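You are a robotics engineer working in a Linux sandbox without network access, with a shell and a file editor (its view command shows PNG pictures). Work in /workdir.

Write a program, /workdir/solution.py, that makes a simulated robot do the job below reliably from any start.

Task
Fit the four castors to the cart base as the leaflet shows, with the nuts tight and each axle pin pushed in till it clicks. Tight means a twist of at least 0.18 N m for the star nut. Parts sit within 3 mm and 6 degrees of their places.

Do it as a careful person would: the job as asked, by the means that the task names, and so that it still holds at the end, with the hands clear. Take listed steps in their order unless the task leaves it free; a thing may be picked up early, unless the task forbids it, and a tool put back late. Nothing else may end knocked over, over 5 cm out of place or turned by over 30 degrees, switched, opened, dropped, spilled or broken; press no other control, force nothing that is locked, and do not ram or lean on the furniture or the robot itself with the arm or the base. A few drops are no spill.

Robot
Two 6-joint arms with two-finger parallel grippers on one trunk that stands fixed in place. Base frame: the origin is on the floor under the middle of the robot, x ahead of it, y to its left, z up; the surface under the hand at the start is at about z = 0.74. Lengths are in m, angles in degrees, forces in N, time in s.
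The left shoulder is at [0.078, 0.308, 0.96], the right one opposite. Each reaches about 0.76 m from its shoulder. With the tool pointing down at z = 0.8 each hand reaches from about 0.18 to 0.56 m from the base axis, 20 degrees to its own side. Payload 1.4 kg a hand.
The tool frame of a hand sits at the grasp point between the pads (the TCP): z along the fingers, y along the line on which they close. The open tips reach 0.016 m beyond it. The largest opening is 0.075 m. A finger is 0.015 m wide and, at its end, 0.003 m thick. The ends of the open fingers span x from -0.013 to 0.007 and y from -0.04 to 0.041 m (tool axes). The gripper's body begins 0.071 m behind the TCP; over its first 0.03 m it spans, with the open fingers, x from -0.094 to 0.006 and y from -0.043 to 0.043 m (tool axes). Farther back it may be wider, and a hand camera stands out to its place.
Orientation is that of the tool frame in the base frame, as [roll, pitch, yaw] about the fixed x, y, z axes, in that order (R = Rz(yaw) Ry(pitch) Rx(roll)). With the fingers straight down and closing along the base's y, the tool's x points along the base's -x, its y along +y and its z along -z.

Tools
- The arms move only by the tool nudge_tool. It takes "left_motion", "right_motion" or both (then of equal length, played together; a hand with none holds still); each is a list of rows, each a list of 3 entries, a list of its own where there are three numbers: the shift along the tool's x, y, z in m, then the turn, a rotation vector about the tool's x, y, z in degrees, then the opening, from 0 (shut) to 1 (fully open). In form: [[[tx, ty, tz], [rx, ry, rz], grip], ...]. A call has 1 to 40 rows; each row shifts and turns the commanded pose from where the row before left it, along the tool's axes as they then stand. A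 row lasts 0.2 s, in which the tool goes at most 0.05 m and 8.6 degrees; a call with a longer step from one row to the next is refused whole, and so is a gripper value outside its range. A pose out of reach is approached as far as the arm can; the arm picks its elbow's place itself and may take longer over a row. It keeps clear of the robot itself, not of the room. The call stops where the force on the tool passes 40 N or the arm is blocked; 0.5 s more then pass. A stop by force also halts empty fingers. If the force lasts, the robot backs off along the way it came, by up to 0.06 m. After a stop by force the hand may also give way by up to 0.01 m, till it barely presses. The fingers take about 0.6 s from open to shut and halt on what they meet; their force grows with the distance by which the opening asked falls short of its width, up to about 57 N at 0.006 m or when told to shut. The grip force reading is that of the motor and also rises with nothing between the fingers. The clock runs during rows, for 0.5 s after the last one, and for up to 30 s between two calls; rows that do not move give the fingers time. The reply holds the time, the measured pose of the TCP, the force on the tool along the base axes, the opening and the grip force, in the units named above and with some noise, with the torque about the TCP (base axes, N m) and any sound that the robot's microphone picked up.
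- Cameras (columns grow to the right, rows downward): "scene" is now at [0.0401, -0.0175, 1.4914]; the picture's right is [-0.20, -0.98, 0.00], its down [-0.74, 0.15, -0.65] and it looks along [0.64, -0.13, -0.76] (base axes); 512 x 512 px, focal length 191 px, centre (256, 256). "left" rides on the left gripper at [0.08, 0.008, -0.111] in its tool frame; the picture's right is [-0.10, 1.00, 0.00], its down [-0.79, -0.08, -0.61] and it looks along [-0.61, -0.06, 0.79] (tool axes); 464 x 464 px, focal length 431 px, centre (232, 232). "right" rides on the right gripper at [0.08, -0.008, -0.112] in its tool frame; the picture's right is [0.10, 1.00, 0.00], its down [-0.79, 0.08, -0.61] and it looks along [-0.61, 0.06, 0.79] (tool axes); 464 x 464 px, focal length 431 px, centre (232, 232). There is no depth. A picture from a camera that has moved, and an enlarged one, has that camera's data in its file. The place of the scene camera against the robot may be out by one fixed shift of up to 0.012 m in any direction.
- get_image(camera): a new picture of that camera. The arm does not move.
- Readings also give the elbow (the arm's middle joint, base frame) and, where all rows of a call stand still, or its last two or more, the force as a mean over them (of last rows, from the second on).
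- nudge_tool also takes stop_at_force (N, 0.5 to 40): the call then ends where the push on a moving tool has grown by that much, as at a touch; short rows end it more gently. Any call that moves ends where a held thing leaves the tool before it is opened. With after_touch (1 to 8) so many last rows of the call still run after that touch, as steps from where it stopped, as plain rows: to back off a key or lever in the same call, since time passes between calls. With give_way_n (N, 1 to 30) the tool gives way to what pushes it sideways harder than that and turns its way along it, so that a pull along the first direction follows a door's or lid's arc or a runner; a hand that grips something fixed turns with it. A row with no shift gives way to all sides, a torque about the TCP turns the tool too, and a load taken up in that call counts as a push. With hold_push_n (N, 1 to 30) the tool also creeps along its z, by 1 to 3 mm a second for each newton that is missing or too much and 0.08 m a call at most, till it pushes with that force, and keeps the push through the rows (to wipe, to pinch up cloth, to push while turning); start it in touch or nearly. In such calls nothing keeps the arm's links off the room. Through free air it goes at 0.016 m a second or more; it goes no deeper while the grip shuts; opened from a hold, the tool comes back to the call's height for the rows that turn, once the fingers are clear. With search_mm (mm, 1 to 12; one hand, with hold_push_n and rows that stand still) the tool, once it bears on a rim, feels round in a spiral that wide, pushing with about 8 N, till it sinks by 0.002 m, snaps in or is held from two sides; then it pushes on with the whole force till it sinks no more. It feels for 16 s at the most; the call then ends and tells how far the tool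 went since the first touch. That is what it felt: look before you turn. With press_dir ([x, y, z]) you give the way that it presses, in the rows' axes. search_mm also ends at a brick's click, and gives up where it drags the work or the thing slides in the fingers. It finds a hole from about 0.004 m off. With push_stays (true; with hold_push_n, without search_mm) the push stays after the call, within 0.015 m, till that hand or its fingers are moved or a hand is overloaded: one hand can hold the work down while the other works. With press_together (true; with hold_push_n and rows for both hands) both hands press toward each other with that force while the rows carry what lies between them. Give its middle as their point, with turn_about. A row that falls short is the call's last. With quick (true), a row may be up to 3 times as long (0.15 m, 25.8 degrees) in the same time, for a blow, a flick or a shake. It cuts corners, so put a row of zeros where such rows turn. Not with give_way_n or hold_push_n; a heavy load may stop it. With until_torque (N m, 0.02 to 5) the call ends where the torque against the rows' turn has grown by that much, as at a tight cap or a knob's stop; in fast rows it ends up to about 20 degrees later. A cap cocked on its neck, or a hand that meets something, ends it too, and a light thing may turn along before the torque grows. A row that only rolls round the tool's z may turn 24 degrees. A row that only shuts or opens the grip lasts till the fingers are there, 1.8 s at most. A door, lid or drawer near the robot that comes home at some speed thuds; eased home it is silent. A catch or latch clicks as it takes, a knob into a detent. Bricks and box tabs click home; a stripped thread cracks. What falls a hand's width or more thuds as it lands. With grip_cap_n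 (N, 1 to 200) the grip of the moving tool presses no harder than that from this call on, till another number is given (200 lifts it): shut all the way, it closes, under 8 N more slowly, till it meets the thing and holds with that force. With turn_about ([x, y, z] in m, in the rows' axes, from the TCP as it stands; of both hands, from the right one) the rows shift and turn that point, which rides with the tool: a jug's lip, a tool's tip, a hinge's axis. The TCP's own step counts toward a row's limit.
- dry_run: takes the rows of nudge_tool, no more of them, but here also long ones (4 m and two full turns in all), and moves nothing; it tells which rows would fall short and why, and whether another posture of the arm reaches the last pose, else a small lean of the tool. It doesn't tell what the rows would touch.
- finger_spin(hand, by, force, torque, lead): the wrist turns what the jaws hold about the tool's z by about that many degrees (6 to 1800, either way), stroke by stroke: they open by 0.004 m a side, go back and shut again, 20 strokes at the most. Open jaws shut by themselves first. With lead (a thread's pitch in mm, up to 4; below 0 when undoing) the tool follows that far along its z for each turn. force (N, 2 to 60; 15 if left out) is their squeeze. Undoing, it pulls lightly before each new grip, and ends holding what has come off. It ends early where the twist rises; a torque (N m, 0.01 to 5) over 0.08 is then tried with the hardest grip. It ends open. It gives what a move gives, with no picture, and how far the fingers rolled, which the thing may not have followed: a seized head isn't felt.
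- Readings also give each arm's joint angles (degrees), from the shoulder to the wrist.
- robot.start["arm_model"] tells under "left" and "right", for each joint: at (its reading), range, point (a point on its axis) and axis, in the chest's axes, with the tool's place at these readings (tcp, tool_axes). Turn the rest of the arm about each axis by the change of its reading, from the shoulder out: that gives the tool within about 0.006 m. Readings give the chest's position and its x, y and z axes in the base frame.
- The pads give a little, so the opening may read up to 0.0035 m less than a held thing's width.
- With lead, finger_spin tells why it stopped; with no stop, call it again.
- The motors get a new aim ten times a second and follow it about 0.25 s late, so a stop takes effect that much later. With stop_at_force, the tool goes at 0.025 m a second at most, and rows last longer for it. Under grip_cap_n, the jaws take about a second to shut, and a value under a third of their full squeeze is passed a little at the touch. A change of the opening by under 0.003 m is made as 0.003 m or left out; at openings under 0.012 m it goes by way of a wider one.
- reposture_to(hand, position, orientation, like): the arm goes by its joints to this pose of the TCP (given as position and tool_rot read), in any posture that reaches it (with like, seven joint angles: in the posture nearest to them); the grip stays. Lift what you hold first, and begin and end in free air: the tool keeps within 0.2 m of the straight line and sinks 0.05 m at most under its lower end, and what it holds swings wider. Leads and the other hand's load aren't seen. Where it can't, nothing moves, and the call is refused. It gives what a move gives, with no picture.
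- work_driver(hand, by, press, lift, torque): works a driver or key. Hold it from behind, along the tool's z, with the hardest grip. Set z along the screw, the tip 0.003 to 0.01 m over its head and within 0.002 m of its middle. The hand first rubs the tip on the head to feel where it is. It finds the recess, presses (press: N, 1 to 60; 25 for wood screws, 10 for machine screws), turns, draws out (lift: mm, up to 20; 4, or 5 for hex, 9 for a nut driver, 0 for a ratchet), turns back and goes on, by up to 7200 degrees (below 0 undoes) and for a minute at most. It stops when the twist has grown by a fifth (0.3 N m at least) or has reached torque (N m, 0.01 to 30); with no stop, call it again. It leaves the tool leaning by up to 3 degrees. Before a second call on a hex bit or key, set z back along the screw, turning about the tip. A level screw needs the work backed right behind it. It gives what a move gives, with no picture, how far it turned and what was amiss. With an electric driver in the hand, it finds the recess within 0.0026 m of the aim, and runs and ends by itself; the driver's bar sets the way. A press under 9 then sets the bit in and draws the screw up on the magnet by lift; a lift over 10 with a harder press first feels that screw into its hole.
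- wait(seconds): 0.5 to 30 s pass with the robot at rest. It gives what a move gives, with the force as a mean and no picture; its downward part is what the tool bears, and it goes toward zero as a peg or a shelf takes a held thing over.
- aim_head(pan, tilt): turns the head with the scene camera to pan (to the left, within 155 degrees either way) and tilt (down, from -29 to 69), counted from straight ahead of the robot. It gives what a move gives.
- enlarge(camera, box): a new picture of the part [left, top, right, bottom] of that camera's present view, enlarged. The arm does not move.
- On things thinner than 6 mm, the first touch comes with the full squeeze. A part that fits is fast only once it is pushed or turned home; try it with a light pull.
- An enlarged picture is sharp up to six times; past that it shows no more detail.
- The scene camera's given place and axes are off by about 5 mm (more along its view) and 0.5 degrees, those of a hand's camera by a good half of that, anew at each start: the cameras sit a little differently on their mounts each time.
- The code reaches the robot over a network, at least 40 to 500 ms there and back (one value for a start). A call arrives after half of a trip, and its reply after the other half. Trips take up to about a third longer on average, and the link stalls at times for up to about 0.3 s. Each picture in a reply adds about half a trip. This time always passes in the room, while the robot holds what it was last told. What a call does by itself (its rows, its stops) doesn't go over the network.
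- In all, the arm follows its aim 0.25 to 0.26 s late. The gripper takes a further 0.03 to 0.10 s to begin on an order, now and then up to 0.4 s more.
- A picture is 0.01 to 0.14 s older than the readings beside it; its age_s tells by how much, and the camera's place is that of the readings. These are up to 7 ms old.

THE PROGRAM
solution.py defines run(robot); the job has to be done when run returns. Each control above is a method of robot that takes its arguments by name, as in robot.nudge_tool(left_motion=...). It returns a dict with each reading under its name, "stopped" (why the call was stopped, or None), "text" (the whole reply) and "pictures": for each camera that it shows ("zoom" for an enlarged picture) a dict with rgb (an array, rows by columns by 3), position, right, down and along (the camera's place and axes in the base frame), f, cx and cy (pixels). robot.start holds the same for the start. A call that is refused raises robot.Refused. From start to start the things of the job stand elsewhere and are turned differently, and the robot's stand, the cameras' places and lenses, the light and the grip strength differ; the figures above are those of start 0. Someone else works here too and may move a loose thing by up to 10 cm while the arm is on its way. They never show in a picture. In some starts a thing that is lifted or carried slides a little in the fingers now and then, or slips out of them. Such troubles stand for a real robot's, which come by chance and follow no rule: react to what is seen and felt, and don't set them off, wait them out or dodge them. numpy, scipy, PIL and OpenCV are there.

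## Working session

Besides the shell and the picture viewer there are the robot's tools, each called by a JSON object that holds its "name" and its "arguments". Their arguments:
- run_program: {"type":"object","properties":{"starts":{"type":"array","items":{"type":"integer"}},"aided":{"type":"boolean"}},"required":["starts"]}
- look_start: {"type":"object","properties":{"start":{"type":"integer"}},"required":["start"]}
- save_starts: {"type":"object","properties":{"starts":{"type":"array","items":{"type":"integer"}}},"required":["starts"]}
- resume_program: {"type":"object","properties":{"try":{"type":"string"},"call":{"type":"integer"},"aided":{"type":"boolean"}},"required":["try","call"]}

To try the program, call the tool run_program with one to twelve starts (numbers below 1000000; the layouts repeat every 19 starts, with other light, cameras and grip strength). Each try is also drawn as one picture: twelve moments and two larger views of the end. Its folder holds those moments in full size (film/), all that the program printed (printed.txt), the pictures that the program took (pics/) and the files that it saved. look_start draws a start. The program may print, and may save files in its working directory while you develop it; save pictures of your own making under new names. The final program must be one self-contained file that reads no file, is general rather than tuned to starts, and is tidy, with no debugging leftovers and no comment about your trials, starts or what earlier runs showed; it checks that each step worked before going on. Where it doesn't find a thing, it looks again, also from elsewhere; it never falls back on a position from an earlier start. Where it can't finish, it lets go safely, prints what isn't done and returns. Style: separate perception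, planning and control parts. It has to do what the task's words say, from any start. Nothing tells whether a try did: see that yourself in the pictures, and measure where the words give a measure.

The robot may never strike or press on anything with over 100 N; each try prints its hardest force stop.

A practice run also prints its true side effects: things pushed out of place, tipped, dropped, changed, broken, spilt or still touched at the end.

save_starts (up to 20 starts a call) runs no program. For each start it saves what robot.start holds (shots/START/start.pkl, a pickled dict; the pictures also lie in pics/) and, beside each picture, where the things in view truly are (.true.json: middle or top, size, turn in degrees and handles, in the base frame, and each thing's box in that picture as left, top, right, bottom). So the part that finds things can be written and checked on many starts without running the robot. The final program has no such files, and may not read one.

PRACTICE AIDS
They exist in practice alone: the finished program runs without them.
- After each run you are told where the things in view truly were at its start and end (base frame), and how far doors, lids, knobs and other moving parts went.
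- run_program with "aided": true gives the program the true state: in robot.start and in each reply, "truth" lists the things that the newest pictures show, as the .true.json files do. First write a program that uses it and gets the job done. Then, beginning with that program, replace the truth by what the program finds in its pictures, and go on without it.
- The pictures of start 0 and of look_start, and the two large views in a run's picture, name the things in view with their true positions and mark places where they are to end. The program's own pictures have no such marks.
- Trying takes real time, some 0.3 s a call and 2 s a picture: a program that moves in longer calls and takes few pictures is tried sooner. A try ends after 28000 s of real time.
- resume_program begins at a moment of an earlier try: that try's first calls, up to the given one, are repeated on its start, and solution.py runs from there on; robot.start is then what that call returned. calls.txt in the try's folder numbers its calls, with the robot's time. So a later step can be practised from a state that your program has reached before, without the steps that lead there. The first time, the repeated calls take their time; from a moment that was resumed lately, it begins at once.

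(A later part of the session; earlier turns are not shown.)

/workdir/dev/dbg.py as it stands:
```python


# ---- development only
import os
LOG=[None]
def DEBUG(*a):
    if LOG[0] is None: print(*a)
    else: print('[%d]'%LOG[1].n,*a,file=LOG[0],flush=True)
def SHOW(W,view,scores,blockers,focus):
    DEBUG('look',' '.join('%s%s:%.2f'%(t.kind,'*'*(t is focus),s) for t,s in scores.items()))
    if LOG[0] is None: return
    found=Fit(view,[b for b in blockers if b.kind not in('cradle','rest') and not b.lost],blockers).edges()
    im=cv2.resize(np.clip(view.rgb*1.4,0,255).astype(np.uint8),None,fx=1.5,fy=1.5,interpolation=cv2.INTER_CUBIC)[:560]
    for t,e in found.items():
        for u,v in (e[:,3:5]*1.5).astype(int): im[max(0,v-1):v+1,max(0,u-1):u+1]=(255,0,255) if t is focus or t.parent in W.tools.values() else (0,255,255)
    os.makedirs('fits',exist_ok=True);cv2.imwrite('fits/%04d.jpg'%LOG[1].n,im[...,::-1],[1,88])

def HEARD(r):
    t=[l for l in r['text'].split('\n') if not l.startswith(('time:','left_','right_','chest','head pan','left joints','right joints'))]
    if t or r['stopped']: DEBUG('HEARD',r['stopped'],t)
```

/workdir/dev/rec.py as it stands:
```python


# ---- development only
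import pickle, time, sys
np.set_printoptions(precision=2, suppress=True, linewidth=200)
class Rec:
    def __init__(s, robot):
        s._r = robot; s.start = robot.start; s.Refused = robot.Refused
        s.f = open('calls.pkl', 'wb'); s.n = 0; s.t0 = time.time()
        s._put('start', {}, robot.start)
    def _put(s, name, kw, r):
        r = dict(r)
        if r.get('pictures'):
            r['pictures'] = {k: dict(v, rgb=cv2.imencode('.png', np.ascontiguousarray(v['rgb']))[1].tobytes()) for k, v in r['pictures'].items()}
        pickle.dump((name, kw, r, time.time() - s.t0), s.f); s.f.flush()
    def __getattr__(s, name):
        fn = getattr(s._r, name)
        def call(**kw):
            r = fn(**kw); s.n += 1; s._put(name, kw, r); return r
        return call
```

```bash
cd /workdir && ls && wc -l src/*.py dev/*.py && cat build.sh
```

```text
__pycache__
build.sh
dev
mont.py
pics
runs
shots
solution.py
src
src_c3
start0
   142 src/p1_geom.py
   245 src/p2_shapes.py
   327 src/p3_vision.py
   336 src/p4_world.py
   310 src/p5_plan.py
   108 src/p6_arm.py
   304 src/p7_job.py
    39 dev/arm0.py
    20 dev/dbg.py
    47 dev/dimf.py
    90 dev/dims.py
    39 dev/errmodel.py
    24 dev/exp1.py
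    24 dev/exp2.py
    22 dev/exp3.py
    40 dev/exp4.py
    48 dev/exp5.py
    25 dev/exp6.py
    10 dev/exp7.py
     8 dev/expc.py
    32 dev/fit3.py
    51 dev/fitgeo.py
    55 dev/kin.py
    43 dev/main.py
    63 dev/off.py
    20 dev/rec.py
    40 dev/tools.py
   146 dev/vis0.py
  2658 total
#!/bin/bash
# build.sh KINDS SITES STATE
cd /workdir; cat src/p*.py dev/rec.py dev/dbg.py > solution.py
echo "KINDS=${1:-STEPS}; SITES=${2:-None}; STATE=${3:-None}" >> solution.py; cat dev/main.py >> solution.py; python3 -m py_compile solution.py
```

```bash
cd /workdir && cat src/p1*.py src/p2*.py
```

```text
"""Fits four castors to a cart base: pads, forks, star nuts, wheels and axle pins."""
from copy import copy
from itertools import combinations

import cv2
import numpy as np
from scipy.spatial import ConvexHull
from scipy.spatial.transform import Rotation

MM = 1e-3
DEG = np.pi / 180
HANDS = ("left", "right")


# ---------------------------------------------------------------- geometry

def turn(axis, angle):
    """Rotation matrix about a coordinate axis; the angle may be an array."""
    c, s = np.cos(angle), np.sin(angle)
    i = "xyz".index(axis)
    j, k = (i + 1) % 3, (i + 2) % 3
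    R = np.zeros(np.shape(angle) + (3, 3))
    R[..., i, i] = 1
    R[..., j, j] = R[..., k, k] = c
    R[..., k, j], R[..., j, k] = s, -s
    return R


def pose(R=np.eye(3), p=(0, 0, 0)):
    T = np.zeros(np.broadcast_shapes(np.shape(R)[:-2], np.shape(p)[:-1]) + (4, 4))
    T[..., :3, :3], T[..., :3, 3], T[..., 3, 3] = R, p, 1
    return T


def shift(x=0., y=0., z=0.):
    return pose(p=(x, y, z))


def inv(T):
    R = np.swapaxes(T[..., :3, :3], -1, -2)
    return pose(R, -(R @ T[..., :3, 3:])[..., 0])


def apply(T, P):
    return np.asarray(P) @ np.swapaxes(T[..., :3, :3], -1, -2) + T[..., None, :3, 3] \
        if np.ndim(P) > 1 else T[..., :3, :3] @ np.asarray(P) + T[..., :3, 3]


def exp_rot(v):
    return Rotation.from_rotvec(v).as_matrix()


def log_rot(R):
    return Rotation.from_matrix(R).as_rotvec()


def moved(T, d):
    """T shifted by d[:3] and turned about its own origin by d[3:], both in the outer axes."""
    return pose(exp_rot(d[3:]) @ T[:3, :3], T[:3, 3] + d[:3])


def difference(A, B):
    """The d for which moved(B, d) is A."""
    return np.r_[A[:3, 3] - B[:3, 3], log_rot(A[:3, :3] @ B[:3, :3].T)]


def line(start, end):
    """Eight even steps from one pose to another."""
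    return np.array([moved(start, s * difference(end, start)) for s in np.linspace(.125, 1, 8)])


def wrap(angle, period=2 * np.pi):
    return (angle + period / 2) % period - period / 2


def heading(v):
    return np.arctan2(v[..., 1], v[..., 0])


def hanging(yaw=0., tilt=0., lean=0.):
    """Tool axes with the fingers down, tilted away from the camera's side and leant sideways."""
    return turn("z", yaw) @ turn("y", np.pi - tilt) @ turn("x", lean)


# ---------------------------------------------------------------- kinematics

class Chain:
    """One arm. Joints: azimuth, shoulder, elbow (0 is straight), wrist pitch, lean and roll."""
    HUB, UPPER, FORE, WRIST = .02, .264, .25225, .074
    TCP = np.array([.044, 0, .1663])
    LOW = np.array([-100, -80, 0, -74.2, -88, -118]) * DEG
    HIGH = np.array([100, 110, 161, 101.8, 88, 118]) * DEG

    def __init__(self, start, hand):
        points = np.array(start["arm_model"][hand]["point"]) + np.round(start["chest position"], 3)
        self.root = np.array([points[0, 0], points[0, 1], points[1, 2]])

    def forward(self, q):
        q = np.moveaxis(q, -1, 0)
        a = np.cumsum(q[1:4], 0)
        links = np.array([self.UPPER, self.FORE, self.WRIST])
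        r, z = self.HUB + np.tensordot(links, np.sin(a), 1), np.tensordot(links, np.cos(a), 1)
        R = turn("z", q[0]) @ turn("y", a[2]) @ turn("x", q[4]) @ turn("z", q[5])
        return pose(R, self.root + np.stack([r * np.cos(q[0]), r * np.sin(q[0]), z], -1) + R @ self.TCP)

    def inverse(self, T):
        """Joint angles for a pose; the elbow is negative by the amount that the arm falls short."""
        R = T[..., :3, :3]
        W = T[..., :3, 3] - R @ self.TCP - self.root
        azimuth = heading(W)
        M = turn("z", -azimuth) @ R
        pitch = np.arctan2(M[..., 0, 2], M[..., 2, 2]) % (2 * np.pi)
        r = np.hypot(W[..., 0], W[..., 1]) - self.HUB - self.WRIST * np.sin(pitch)
        z = W[..., 2] - self.WRIST * np.cos(pitch)
        c = (r * r + z * z - self.UPPER ** 2 - self.FORE ** 2) / (2 * self.UPPER * self.FORE)
        elbow = np.arccos(np.clip(c, -1, 1))
        shoulder = np.arctan2(r, z) - np.arctan2(self.FORE * np.sin(elbow), self.UPPER + self.FORE * np.cos(elbow))
        return np.stack([azimuth, shoulder, elbow - np.maximum(c - 1, 0), pitch - shoulder - elbow,
                         np.arcsin(np.clip(-M[..., 1, 2], -1, 1)), np.arctan2(M[..., 1, 0], M[..., 1, 1])], -1)

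    def jacobian(self, q):
        T = self.forward(np.r_[q[None], q + 1e-6 * np.eye(6)])
        return np.array([difference(t, T[0]) for t in T[1:]]).T / 1e-6

    def slack(self, q):
        """Distance to the nearest joint limit; the elbow counts as straight well before it is."""
        room = np.minimum(q - self.LOW, self.HIGH - q)
        room[..., 2] -= 14 * DEG
        return room.min(-1)

    def between(self, A, B, s):
        """Poses on the way from A to B: the wrist swings round the root, the height changes evenly."""
        ends = []
        for T in (A, B):
            q = self.inverse(T)
            W = T[:3, 3] - T[:3, :3] @ self.TCP - self.root
            ends.append([q[0], q[1:4].sum(), q[4], q[5], np.hypot(*W[:2]), T[2, 3]])
        azimuth, pitch, lean, roll, r, z = (np.outer(1 - s, ends[0]) + np.outer(s, ends[1])).T
        R = turn("z", azimuth) @ turn("y", pitch) @ turn("x", lean) @ turn("z", roll)
        p = self.root + np.stack([r * np.cos(azimuth), r * np.sin(azimuth), z], -1) + R @ self.TCP
        p[:, 2] = z
        return pose(R, p)


# ---------------------------------------------------------------- models of the kit (drawn in mm)

ANY, DARK, RED, BLUE = range(4)   # how a surface stands out from what lies behind it


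def block(xs, ys, zs):
    return np.array([(x, y, z) for x in xs for y in ys for z in zs], float)


def lathe(profile, axis=2, centre=(0, 0, 0), sides=24):
    """Corners of a turned body; the profile lists (radius, place along the axis)."""
    a = np.arange(sides) * 2 * np.pi / sides
    rings = [np.c_[r * np.cos(a), r * np.sin(a), np.full(sides, h)] for r, h in profile]
    return np.roll(np.concatenate(rings), axis + 1, 1) + centre


class Solid:
    def __init__(self, corners):
        self.hull = ConvexHull(np.asarray(corners, float) * MM)
        self.corners = self.hull.points[self.hull.vertices]
        self.planes = np.unique(self.hull.equations.round(7), axis=0)
        self.centre = (self.corners.min(0) + self.corners.max(0)) / 2
        self.radius = np.linalg.norm(self.corners - self.centre, axis=1).max()

    def depth(self, P):
        return -(P @ self.planes[:, :3].T + self.planes[:, 3]).max(1)

    def hides(self, eye, P, margin):
        """Which sight lines from the eye to the points P pass through the solid, grown by the margin."""
        a = self.planes[:, :3] @ eye + self.planes[:, 3] - margin
        b = P @ self.planes[:, :3].T + self.planes[:, 3] - margin
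        t = a / np.where(a == b, 1e-12, a - b)
        enter = np.where(a > 0, np.where(b >= 0, 2, t), 0).max(1)
        return enter < np.where((a <= 0) & (b > 0), t, 1).min(1)


class Shape:
    """Convex solids, with points on their edges: place, direction, both face normals, tone, crease weight."""

    def __init__(self):
        self.solids, self.rows, self.owner = [], [], []

    def solid(self, corners, tone=ANY, step=2.5, crease=.5):
        solid = Solid(corners)
        hull, due = solid.hull, .5
        for i, face in enumerate(hull.simplices if tone is not None else []):
            for k, j in enumerate(hull.neighbors[i]):
                n, m = hull.equations[i, :3], hull.equations[j, :3]
                if j < i or n @ m > .99999:
                    continue
                a, b = hull.points[np.delete(face, k)]
                length = np.linalg.norm(b - a)
                count, due = divmod(due + length / (step * MM), 1)
                for s in (np.arange(count) + .5) / max(count, 1):
                    self.rows.append(np.r_[a + s * (b - a), (b - a) / length, n, m, tone, crease * (n @ m < .8)])
                    self.owner.append(len(self.solids))
        self.solids.append(solid)
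        return self

    def ring(self, centre, radius, axis, facing=1, count=12, weight=1.):
        """The rim of a hole or of a patch of colour on a flat face."""
        normal = np.eye(3)[axis] * facing
        for spoke in lathe([(1, 0)], axis, sides=count):
            self.rows.append(np.r_[(centre + radius * spoke) * MM, np.cross(normal, spoke), normal, normal, ANY, weight])
            self.owner.append(-1)
        return self

    def done(self, keep=None):
        rows, owner = np.reshape(self.rows, (-1, 14)), np.array(self.owner)
        for i, solid in enumerate(self.solids):
            free = (owner == i) | (owner < 0) | (solid.depth(rows[:, :3]) < -.05 * MM)
            rows, owner = rows[free], owner[free]
        self.rows = rows[keep(rows[:, :3] / MM)] if keep else rows
        corners = np.concatenate([s.corners for s in self.solids])
        self.corners = corners[ConvexHull(corners).vertices]
        self.centre = (corners.min(0) + corners.max(0)) / 2
        self.radius = np.linalg.norm(corners - self.centre, axis=1).max()
        return self

    def outline(self, eye):
        """Edge points that face the eye: place, direction, inward direction, tone and weight."""
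        P, D, n, m = self.rows[:, :12].reshape(-1, 4, 3).transpose(1, 0, 2)
        front, other = ((eye - P) * n).sum(1) > 0, ((eye - P) * m).sum(1) > 0
        rim = front != other
        weight = np.where(rim, 1, front * self.rows[:, 13])
        rows = np.c_[P, D, -n - m, self.rows[:, 12] * rim, weight][weight > 0]
        for solid in self.solids:
            rows = rows[~solid.hides(eye, rows[:, :3], -.15 * MM)]
        return rows


BOARD_HALF, BOARD_THICK = np.array([.1764, .4415]), .009
BASE_HALF, BASE_TOP = np.array([.102, .152]), .0255
STUD, PEG = np.array([78, 67]), np.array([78, 127])
STUD_TOP, PEG_TOP = 49, 37
PAD_THICK, PLATE_THICK = 8, 3.8
FORK_HOLES, AXLE = (-35, 25), np.array([25, 0, 35])
CHEEK, CATCH = 14.1, 17.3
PIN_HEAD, PIN_SHAFT = 13.4, 27.4
STEPS = ("pad", "fork", "nut", "wheel", "pin")


def bevelled(x, y, bottom, top, bevel):
    return np.r_[block((-x, x), (-y, y), (bottom + bevel, top - bevel)),
                 block((bevel - x, x - bevel), (bevel - y, y - bevel), (bottom, top))]


def board_shape():
    x, y = BOARD_HALF / MM
    return (Shape().solid(block((-x, x), (-y, y), (-9, -4)), step=10, crease=0)
            .solid(block((5.5 - x, x - 5.5), (5.5 - y, y - 5.5), (-.5, 0)), step=10, crease=1)
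            .done(lambda P: np.abs(P[:, 2] + .3) > .25))


def base_shape():
    top = BASE_TOP / MM
    shape = Shape().solid(bevelled(*BASE_HALF / MM, 0, top, 1), step=6, crease=0)
    for corner in block((1, -1), (1, -1), (0,)):
        for place, height, tip in ((STUD, STUD_TOP, 1.75), (PEG, PEG_TOP, 2.25)):
            shape.solid(lathe([(2.9, top), (2.9, height - 2), (tip, height)], 2, np.r_[place, 0] * corner, 16), step=2, crease=0)
    return shape.done()


def pad_shape():
    shape = Shape().solid(bevelled(52, 25, 0, PAD_THICK, .75), DARK, 3, 0)
    for x in (-30, 30):
        shape.ring((x, 0, PAD_THICK), 3.75, 2)
    return shape.done()


def fork_shape():
    shape = Shape().solid(block((-52, 52), (-18, 18), (0, PLATE_THICK)))
    cheek = [(25 + side * half, z) for side in (1, -1) for half, z in ((22.5, PLATE_THICK), (22.5, 5.5), (9.6, 43.9))]
    for side in (1, -1):
        shape.solid([(x, side * y, z) for x, z in cheek for y in (10.9, CHEEK)], step=3)
    shape.ring(AXLE + (0, CHEEK, 0), 3.1, 1, 1, 8).ring(AXLE + (0, -10.9, 0), 3.1, 1, 1, 8).ring(AXLE + (0, 10.9, 0), 3.1, 1, -1, 8)
    shape.solid(lathe([(6.8, -CHEEK), (6.8, -CATCH)], 1, AXLE, 16), DARK, crease=0)
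    for x in (10.3, 39.6):
        shape.solid(block((x - 1.5, x + 1.5), (-11, 11), (PLATE_THICK, 10.3)), None)
    for x in FORK_HOLES:
        shape.ring((x, 0, PLATE_THICK), 3.3, 2)
    return shape.done()


def nut_shape():
    shape = Shape().solid(lathe([(11.9, 6), (11.9, 16)]), DARK, 1.5, .3).solid(lathe([(8, 0), (8, 6)]), DARK, 2, 0)
    for lobe in lathe([(9.5, 0)], sides=6):
        shape.solid(lathe([(4.5, 6), (4.5, 16)], 2, lobe, 12), DARK, 1.5, .3)
    return shape.ring((0, 0, 16), 3.2, 2, 1, 10).ring((0, 0, 0), 3.2, 2, -1, 10).done()


def wheel_shape():
    shape = Shape().solid(lathe([(24.9, -10), (26.9, -6.9), (26.9, 6.9), (24.9, 10)], 1, sides=40), BLUE, 3, 0)
    for side in (1, -1):
        shape.ring((0, 10 * side, 0), 19, 1, side, 36).ring((0, 10 * side, 0), 3.8, 1, side, 10)
    return shape.done()


def pin_shape():
    return (Shape().solid(lathe([(7.05, -PIN_HEAD), (7.05, 0)], 0), RED, 1.5, 0)
            .solid(lathe([(2.95, 0), (2.95, 23.5), (1.5, PIN_SHAFT)], 0, sides=16), step=2, crease=0).done())


def cradle_shape():
    return Shape().solid(block((-22, 22), (-14, 14), (0, 8)), None).done()


def rest_shape():
    return (Shape().solid(block((-14, -8), (-9, 9), (0, 7)), None)
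            .solid(block((11, 23), (-7, 7), (0, 11)), None)
            .solid(block((11, 23), (4, 7), (11, 15)), None).solid(block((11, 23), (-7, -4), (11, 15)), None).done())


FINGER = np.array([   # z, x of the straight edge, x of the flared edge, inner face, outer face
    (16, 6.7, -3.85, 0, 2.7), (14, 6.6, -5.7, .2, 2.9), (6, 6.6, -14.9, .1, 4.7), (-7, 6, -26.3, .8, 7.3),
    (-24, 6.9, -41, 1.8, 12.8), (-38, 6.6, -60, 2, 21), (-48, 6.6, -96, 3, 28), (-71, 6.6, -98, 3, 28)])


def finger_shape(side):
    shape = Shape()
    for rows in (FINGER[:4], FINGER[3:6], FINGER[5:]):
        corners = [(x, side * y, z) for z, front, back, inner, outer in rows
                   for x, y in ((front, inner), (front, outer), (back, inner), (back, inner + 2))]
        shape.solid(corners, DARK, 1.5, 0)
    return shape.done(lambda P: P[:, 2] > -23)


SHAPES = dict(board=board_shape(), base=base_shape(), pad=pad_shape(), fork=fork_shape(), nut=nut_shape(),
              wheel=wheel_shape(), pin=pin_shape(), cradle=cradle_shape(), rest=rest_shape())

HALF_TURNS = {axis: pose(turn(axis, np.pi)) for axis in "xyz"}
SYMMETRY = dict(   # the half turns that leave a thing as it is, and the axis about which any turn serves as well
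    board=("z", None), base=("z", None), pad=("z", None), fork=("", None), nut=("", "z"), wheel=("z", "y"), pin=("", "x"))


def likenesses(kind, steps=24):
    flips, axis = SYMMETRY[kind]
    spins = pose(turn(axis, np.arange(steps) * 2 * np.pi / steps)) if axis else np.eye(4)[None]
    return np.concatenate([spins] + [HALF_TURNS[flip] @ spins for flip in flips])


def nearest_like(kind, goal, T):
    """Of the poses that serve as well as the goal, the one that is turned least from T."""
    flips, axis = SYMMETRY[kind]
    options = [goal] + [goal @ HALF_TURNS[flip] for flip in flips]
    if axis:
        j, k = ("xyz".index(axis) + np.array([1, 2])) % 3
        offsets = [inv(G) @ T for G in options]
        options = [G @ pose(turn(axis, np.arctan2(D[k, j] - D[j, k], D[j, j] + D[k, k]))) for G, D in zip(options, offsets)]
    return max(options, key=lambda G: np.trace(G[:3, :3].T @ T[:3, :3]))


class Site:
    """The place of one part on the base, or on the fork that has been fitted there."""

    def __init__(self, kind, corner, carrier, mm, yaw=0.):
        self.kind, self.corner, self.carrier, self.part = kind, corner, carrier, None
        self.local = pose(turn("z", yaw * DEG), np.array(mm) * MM)

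    @property
    def parent(self):
        return self.carrier.part if isinstance(self.carrier, Site) else self.carrier

    @property
    def T(self):
        return (self.parent or self.carrier).T @ self.local

    def misfit(self, T):
        """Shift in the site's axes, and turn, by which a part at T is out of place."""
        D = inv(nearest_like(self.kind, self.T, T)) @ T
        return apply(inv(self.T), T[:3, 3]), np.linalg.norm(log_rot(D[:3, :3]))


def leaflet_sites(base):
    """All sites in the leaflet's order of steps. Cheeks face outward; a pin goes in opposite the catch."""
    sites, top = [], BASE_TOP / MM
    for corner in ((1, 1), (1, -1), (-1, 1), (-1, -1)):
        (x, y), side = STUD * corner, corner[1]
        fork = Site("fork", corner, base, (x, y - side * FORK_HOLES[0], top + PAD_THICK), 90 * side)
        sites += [Site("pad", corner, base, (x, side * (STUD[1] + PEG[1]) / 2, top), 90), fork,
                  Site("nut", corner, base, (x, y, top + PAD_THICK + PLATE_THICK)),
                  Site("wheel", corner, fork, AXLE), Site("pin", corner, fork, AXLE + (0, CHEEK, 0), -90)]
    return sorted(sites, key=lambda site: STEPS.index(site.kind))
```

```bash
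cd /workdir && cat src/p3*.py
```

```text
# ---------------------------------------------------------------- perception: what is believed

class Belief:
    """One Gaussian over the small corrections of every frame and joint."""

    def __init__(self):
        self.x, self.P = np.zeros(0), np.zeros((0, 0))

    def claim(self, count):
        self.x, self.P = np.pad(self.x, (0, count)), np.pad(self.P, (0, count))
        return np.arange(len(self.x) - count, len(self.x))

    def reset(self, index, sigma):
        self.x[index] = self.P[index] = self.P[:, index] = 0
        self.loosen(index, sigma)

    def loosen(self, index, sigma):
        self.P[index, index] += np.square(sigma)


def spread(shift_mm, turn_deg):
    return np.r_[np.ones(3) * shift_mm * MM, np.ones(3) * turn_deg * DEG]


class Frame:
    """A pose that rides on a parent, known up to a correction in the belief; with a shape, a thing."""

    def __init__(self, belief, kind=None, shape=None):
        self.belief, self.index = belief, belief.claim(6)
        self.kind, self.shape = kind, shape or SHAPES.get(kind)
        self.parent, self.anchor = None, np.eye(4)
        self.lost, self.score = True, 0.

    def put(self, T, parent, sigma):
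        self.parent, self.anchor, self.lost = parent, inv(parent.T) @ T if parent else T, False
        self.belief.reset(self.index, sigma)
        return self

    def loosen(self, sigma):
        self.belief.loosen(self.index, sigma)

    @property
    def local(self):
        return moved(self.anchor, self.belief.x[self.index])

    @property
    def T(self):
        return self.parent.T @ self.local if self.parent else self.local

    @property
    def middle(self):
        return apply(self.T, self.shape.centre)

    def twists(self):
        """How the frame moves, as speed at the origin and spin, with each number of the belief."""
        S = self.parent.twists() if self.parent else np.zeros((6, len(self.belief.x)))
        R = self.parent.T[:3, :3] if self.parent else np.eye(3)
        S[:, self.index] = np.block([[R, np.cross(self.T[:3, 3], R.T).T], [0 * R, R]])
        return S


class Tool:
    """Where a gripper truly is: the read joint angles plus fixed offsets and a part that wanders with posture."""
    OFFSET = np.array([1.5, 2, 2, 3, 3, 3]) * DEG
    WANDER = np.array([.2, .3, .3, .5, .4, .4]) * DEG

    def __init__(self, belief, chain, T):
        self.belief, self.chain, self.q = belief, chain, chain.inverse(T)
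        self.fixed, self.wandering = belief.claim(6), belief.claim(6)
        belief.reset(self.fixed, self.OFFSET)
        belief.reset(self.wandering, self.WANDER)
        self.seen_at, self.cache = self.q, (None, None)

    @property
    def offset(self):
        return self.belief.x[self.fixed] + self.belief.x[self.wandering]

    @property
    def T(self):
        q = self.q + self.offset
        if self.cache[0] != q.tobytes():
            self.cache = q.tobytes(), self.chain.forward(q)
        return self.cache[1]

    def twists(self):
        J = self.chain.jacobian(self.q + self.offset)
        J[:3] += np.cross(self.T[:3, 3], J[3:].T).T
        S = np.zeros((6, len(self.belief.x)))
        S[:, self.fixed] = S[:, self.wandering] = J
        return S

    def drift(self):
        """Forgets the wandering part by as much as the posture has changed since the last picture."""
        kept = np.exp(-np.linalg.norm(self.q - self.seen_at) / 1.5 - .02)
        self.belief.x[self.wandering] *= kept
        self.belief.P[self.wandering] *= kept
        self.belief.P[:, self.wandering] *= kept
        self.belief.loosen(self.wandering, self.WANDER * np.sqrt(1 - kept ** 2))
        self.seen_at = self.q


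# ---------------------------------------------------------------- perception: pictures

def camera_pose(picture):
    axes = np.array([picture["right"], picture["down"], picture["along"]]).T
    return pose(Rotation.from_matrix(axes).as_matrix(), picture["position"])


class View:
    """A picture with its camera: projects edges and finds them again in the pixels."""
    OPPONENT = np.array([[1 / 3, 1 / 3, 1 / 3], [2.5, -2.5, 0], [-.75, -.75, 1.5]], np.float32).T
    TONES = np.array([[0, 0, 0], [-1, .6, .67], [0, .5, 0], [0, -.4, 1.3]], np.float32)
    BORDER = 96

    def __init__(self, picture, camera, last_row=None):
        self.camera, self.f = camera, picture["f"]
        self.centre = np.array([picture["cx"], picture["cy"]])
        self.rgb = cv2.GaussianBlur(picture["rgb"].astype(np.float32), (0, 0), .7)
        self.limit = np.array([self.rgb.shape[1], last_row or self.rgb.shape[0]])
        self.slopes, self.maps = None, {}

    def pixels(self, P, T=None):
        Y = apply(inv(self.camera.T if T is None else T), P)
        return self.f * Y[..., :2] / np.maximum(Y[..., 2:], .01) + self.centre

    def inside(self, uv, margin=3):
        return ((uv > margin) & (uv < self.limit - margin)).all(-1)

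    def on_plane(self, uv, z):
        T = self.camera.T
        ray = T[:3, :3] @ np.r_[(uv - self.centre) / self.f, 1]
        return T[:3, 3] + ray * (z - T[2, 3]) / ray[2]

    def edges(self, shape, T, blockers=(), clip=True):
        """Visible edge points of a shape: place, pixel, inward normal in the picture, tone, weight."""
        C = self.camera.T
        rows = shape.outline(apply(inv(T), C[:3, 3]))
        P = apply(T, rows[:, :3])
        uv = self.pixels(P, C)
        seen = self.inside(uv) if clip else np.ones(len(P), bool)
        for other, into, margin in blockers:
            eye, Q = apply(into, C[:3, 3]), apply(into, P)
            rays = (Q - eye) / np.linalg.norm(Q - eye, axis=1)[:, None]
            for solid in other.solids:
                near = seen & (np.linalg.norm(np.cross(rays, solid.centre - eye), axis=1) < solid.radius + margin)
                if near.any():
                    seen[near] = ~solid.hides(eye, Q[near], margin)
        rows, P, uv = rows[seen], P[seen], uv[seen]
        along, inward = (self.pixels(P + 1e-4 * rows[:, k:k + 3] @ T[:3, :3].T, C) - uv for k in (3, 6))
        normal = along[:, ::-1] * (-1, 1) / (np.linalg.norm(along, axis=1)[:, None] + 1e-12)
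        normal *= np.where((normal * inward).sum(1) < 0, -1, 1)[:, None]
        return np.c_[P, uv, normal, rows[:, 9:]]

    def contrast(self, step, tone):
        """Strength of a step in log colour, for the tone that is expected on its inner side."""
        step = step @ self.OPPONENT
        return np.where(tone == ANY, np.linalg.norm(step, axis=-1), (step * self.TONES[tone]).sum(-1))

    def match(self, edges, reach):
        """For each edge point, the distance along its normal to the likeliest edge, and how clear that is."""
        uv, normal = edges[:, None, 3:5], edges[:, None, 5:7]
        s = np.arange(-reach - 1, reach + 1.1, .5)
        profile = 0
        for aside in (-1.5, 0, 1.5):
            at = (uv + s[:, None] * normal + aside * normal[..., ::-1] * (1, -1) - .5).astype(np.float32)
            profile = profile + cv2.remap(self.rgb, at[..., 0], at[..., 1], cv2.INTER_LINEAR,
                                          borderMode=cv2.BORDER_REPLICATE) / 3
        step = profile[:, 2:] - profile[:, :-2]
        slope = np.linalg.norm(step, axis=2)
        strength = self.contrast(step / (profile[:, 1:-1] + 12), edges[:, 7:8].astype(int))[:, 1:-1].clip(0)
        peak = (slope[:, 1:-1] >= slope[:, :-2]) & (slope[:, 1:-1] > slope[:, 2:])
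        merit = peak * strength / (strength + .06) * np.exp(-.5 * (s[2:-2] / reach) ** 2)
        i, k = np.arange(len(edges)), merit.argmax(1)
        a, b, c = slope[i, k], slope[i, k + 1], slope[i, k + 2]
        found = merit[i, k] > 0
        clear = ((strength[i, k] - .012) / (strength[i, k] + .04)).clip(0)
        return found * (s[k + 2] + .25 * (a - c) / np.minimum(a - 2 * b + c, -1e-9)), found * clear

    def darkness(self, solid, T, others):
        """The share of a solid's outline that is filled with black which none of the other things accounts for."""
        uv = self.pixels(apply(T, solid.corners))
        rings = [uv.mean(0) + s * (uv - uv.mean(0)) for s in (.3, .55, .8, 1.6, 2, 2.4)]
        inner, outer = (np.clip(np.concatenate(r), 0, self.limit - 1).astype(int) for r in (rings[:3], rings[3:]))
        black, around = (self.contrast(np.log(self.rgb[at[:, 1], at[:, 0]] + 12), DARK) for at in (inner, outer))
        taken = np.zeros(self.rgb.shape[:2], np.uint8)
        for other in others:
            for piece in other.shape.solids:
                cv2.fillConvexPoly(taken, cv2.convexHull(self.pixels(apply(other.T, piece.corners)).astype(np.int32)), 1)
        return np.mean((black > np.percentile(around, 55) + .12) & (taken[inner[:, 1], inner[:, 0]] == 0))

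    def response(self, tone, sector):
        """Half-size map of how well an edge of this tone and direction fits at each pixel."""
        key = tone, sector % (8 if tone == ANY else 16)
        if key not in self.maps:
            if self.slopes is None:
                half = np.log(cv2.resize(self.rgb, None, fx=.5, fy=.5, interpolation=cv2.INTER_AREA) + 12)
                self.slopes = cv2.Sobel(half, -1, 1, 0) / 8, cv2.Sobel(half, -1, 0, 1) / 8
            (dx, dy), c, s = self.slopes, np.float32(np.cos(sector * np.pi / 8)), np.float32(np.sin(sector * np.pi / 8))
            fit = (self.contrast(dx * c + dy * s, tone) - np.abs(self.contrast(dy * c - dx * s, tone))).clip(0)
            fit = cv2.GaussianBlur(cv2.dilate(fit / (fit + .05), np.ones((3, 3))), (0, 0), 1)
            fit[self.limit[1] // 2:] = .25
            self.maps[key] = np.pad(fit, self.BORDER, constant_values=.25)
        return self.maps[key]

    def slide(self, edges, span, count=80, peaks=1):
        """The best shifts in pixels, within the span, of a set of edge points, each with its score."""
        span = min(int(span / 2) + 1, self.BORDER * 2 // 3)
        cells = (edges[:, 3:5] / 2).astype(int) + self.BORDER - span
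        usable = ((cells >= 0) & (cells < self.limit // 2 + 2 * (self.BORDER - span))).all(1)
        if usable.sum() < max(8, len(edges) / 2):
            return [(0., np.zeros(2))]
        weight = np.cumsum(edges[:, 8] * usable)
        picked = np.searchsorted(weight, (np.arange(count) + .5) / count * weight[-1])
        sectors = np.round(heading(edges[picked, 5:7]) * 8 / np.pi)
        total = np.zeros((2 * span + 1, 2 * span + 1), np.float32)
        for u, v, tone, sector in np.c_[cells[picked], edges[picked, 7], sectors].astype(int).tolist():
            total += self.response(tone, sector)[v:v + 2 * span + 1, u:u + 2 * span + 1]
        best = []
        for _ in range(peaks):
            _, top, _, at = cv2.minMaxLoc(total)
            best.append((top / count, 2. * (np.array(at) - span)))
            cv2.circle(total, at, 12, 0, -1)
        return best


class Fit:
    """Corrects the belief until the edges of the given things lie on those of one picture."""
    NOISE = 1.2

    def __init__(self, view, things, blockers):
        self.view, self.things, self.blockers = view, things, blockers
        self.belief = view.camera.belief
        self.prior = self.belief.x.copy()
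        self.scores, self.counts, self.information = {}, {}, None

    def edges(self, things=None):
        """The visible edge points of each thing."""
        view, eye = self.view, self.view.camera.T[:3, 3]
        poses = {b: b.T for b in self.blockers + self.things}
        rays = {b: apply(T, b.shape.centre) - eye for b, T in poses.items()}
        cones = {b: (r / np.linalg.norm(r), np.arcsin(min(1, b.shape.radius / np.linalg.norm(r)))) for b, r in rays.items()}

        def overlap(a, b):
            return np.arccos(np.clip(a[0] @ b[0], -1, 1)) < a[1] + b[1]

        field = view.camera.T[:3, :3] @ np.r_[(view.limit / 2 - view.centre) / view.f, 1]
        field = field / np.linalg.norm(field), np.arctan(np.linalg.norm(view.limit) / 2 / view.f)
        found = {}
        for thing in things or self.things:
            if overlap(cones[thing], field):
                others = [(b.shape, inv(poses[b]), (.8 if b.kind == "finger" else -.3) * MM) for b in self.blockers
                          if b is not thing and overlap(cones[b], cones[thing])]
                edges = view.edges(thing.shape, poses[thing], others)
                if len(edges) > 3:
                    found[thing] = edges
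        return found

    def jacobian(self, found):
        """Change of each edge point's pixel along its normal with each number of the belief."""
        C, camera = self.view.camera.T, self.view.camera.twists()
        blocks = []
        for thing, edges in found.items():
            Y, n = apply(inv(C), edges[:, :3]), edges[:, 5:7]
            g = (self.view.f / Y[:, 2:] * np.c_[n, -(n * Y[:, :2]).sum(1) / Y[:, 2]]) @ C[:3, :3].T
            blocks.append(np.c_[g, np.cross(edges[:, :3], g)] @ (thing.twists() - camera))
        return np.concatenate(blocks)

    def solve(self, J, distance, weight, scale):
        used = np.flatnonzero(np.abs(J).max(0) > 1e-6)
        J, P = J[:, used], self.belief.P
        target = distance + J @ (self.belief.x - self.prior)[used]
        error = distance
        for _ in range(3):
            w = weight / (1 + (error / scale) ** 2) ** 2 / self.NOISE ** 2
            H = J.T @ (J * w[:, None])
            A = np.eye(len(used)) + H @ P[np.ix_(used, used)]
            change = P[:, used] @ np.linalg.solve(A, J.T @ (w * target))
            error = target - J @ change[used]
        self.belief.x[:] = self.prior + change
        self.information = used, A, H
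        return error

    def doubt(self, found):
        """Typical uncertainty, in pixels, of where these edges lie."""
        J = self.jacobian(found)
        return np.sqrt(((J @ self.belief.P) * J).sum(1).mean())

    def jump(self, found, span):
        """Slides and rolls the given edges over the picture as one, and starts from where they fit best."""
        edges = np.concatenate(list(found.values()))
        offset = edges[:, 3:5] - edges[:, 3:5].mean(0)
        grid = np.arange(-2, 3) if span > 24 else np.arange(-1, 2)
        trials = []
        for roll in grid * 1.5 * DEG:
            for zoom in grid * .02:
                move = zoom * offset + roll * offset[:, ::-1] * (-1, 1)
                trial = edges.copy()
                trial[:, 3:5] += move
                score, slid = self.view.slide(trial, span, 150)[0]
                trials.append((score, move + slid))
        move = max(trials, key=lambda t: t[0])[1]
        self.solve(self.jacobian(found), (move * edges[:, 5:7]).sum(1), edges[:, 8], 1e3)

    def refine(self, reaches=(7, 5, 4, 3, 2, 2)):
        for reach in reaches:
            found = self.edges()
            if not found:
                return
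            edges = np.concatenate(list(found.values()))
            distance, clear = self.view.match(edges, reach)
            error = self.solve(self.jacobian(found), distance, clear * edges[:, 8], .35 * reach + .2)
        hits = clear * np.exp(-.5 * (error / .8) ** 2)
        ends = np.cumsum([len(e) for e in found.values()])[:-1]
        self.counts = {t: e[:, 8].sum() for t, e in found.items()}
        self.scores = {t: np.average(h, weights=found[t][:, 8]) for t, h in zip(found, np.split(hits, ends))}

    def keep(self):
        if self.information:
            (used, A, H), P = self.information, self.belief.P
            P -= P[:, used] @ np.linalg.solve(A, H) @ P[used]
            P[:] = (P + P.T) / 2

    def undo(self):
        self.belief.x[:] = self.prior
        self.information = None
```

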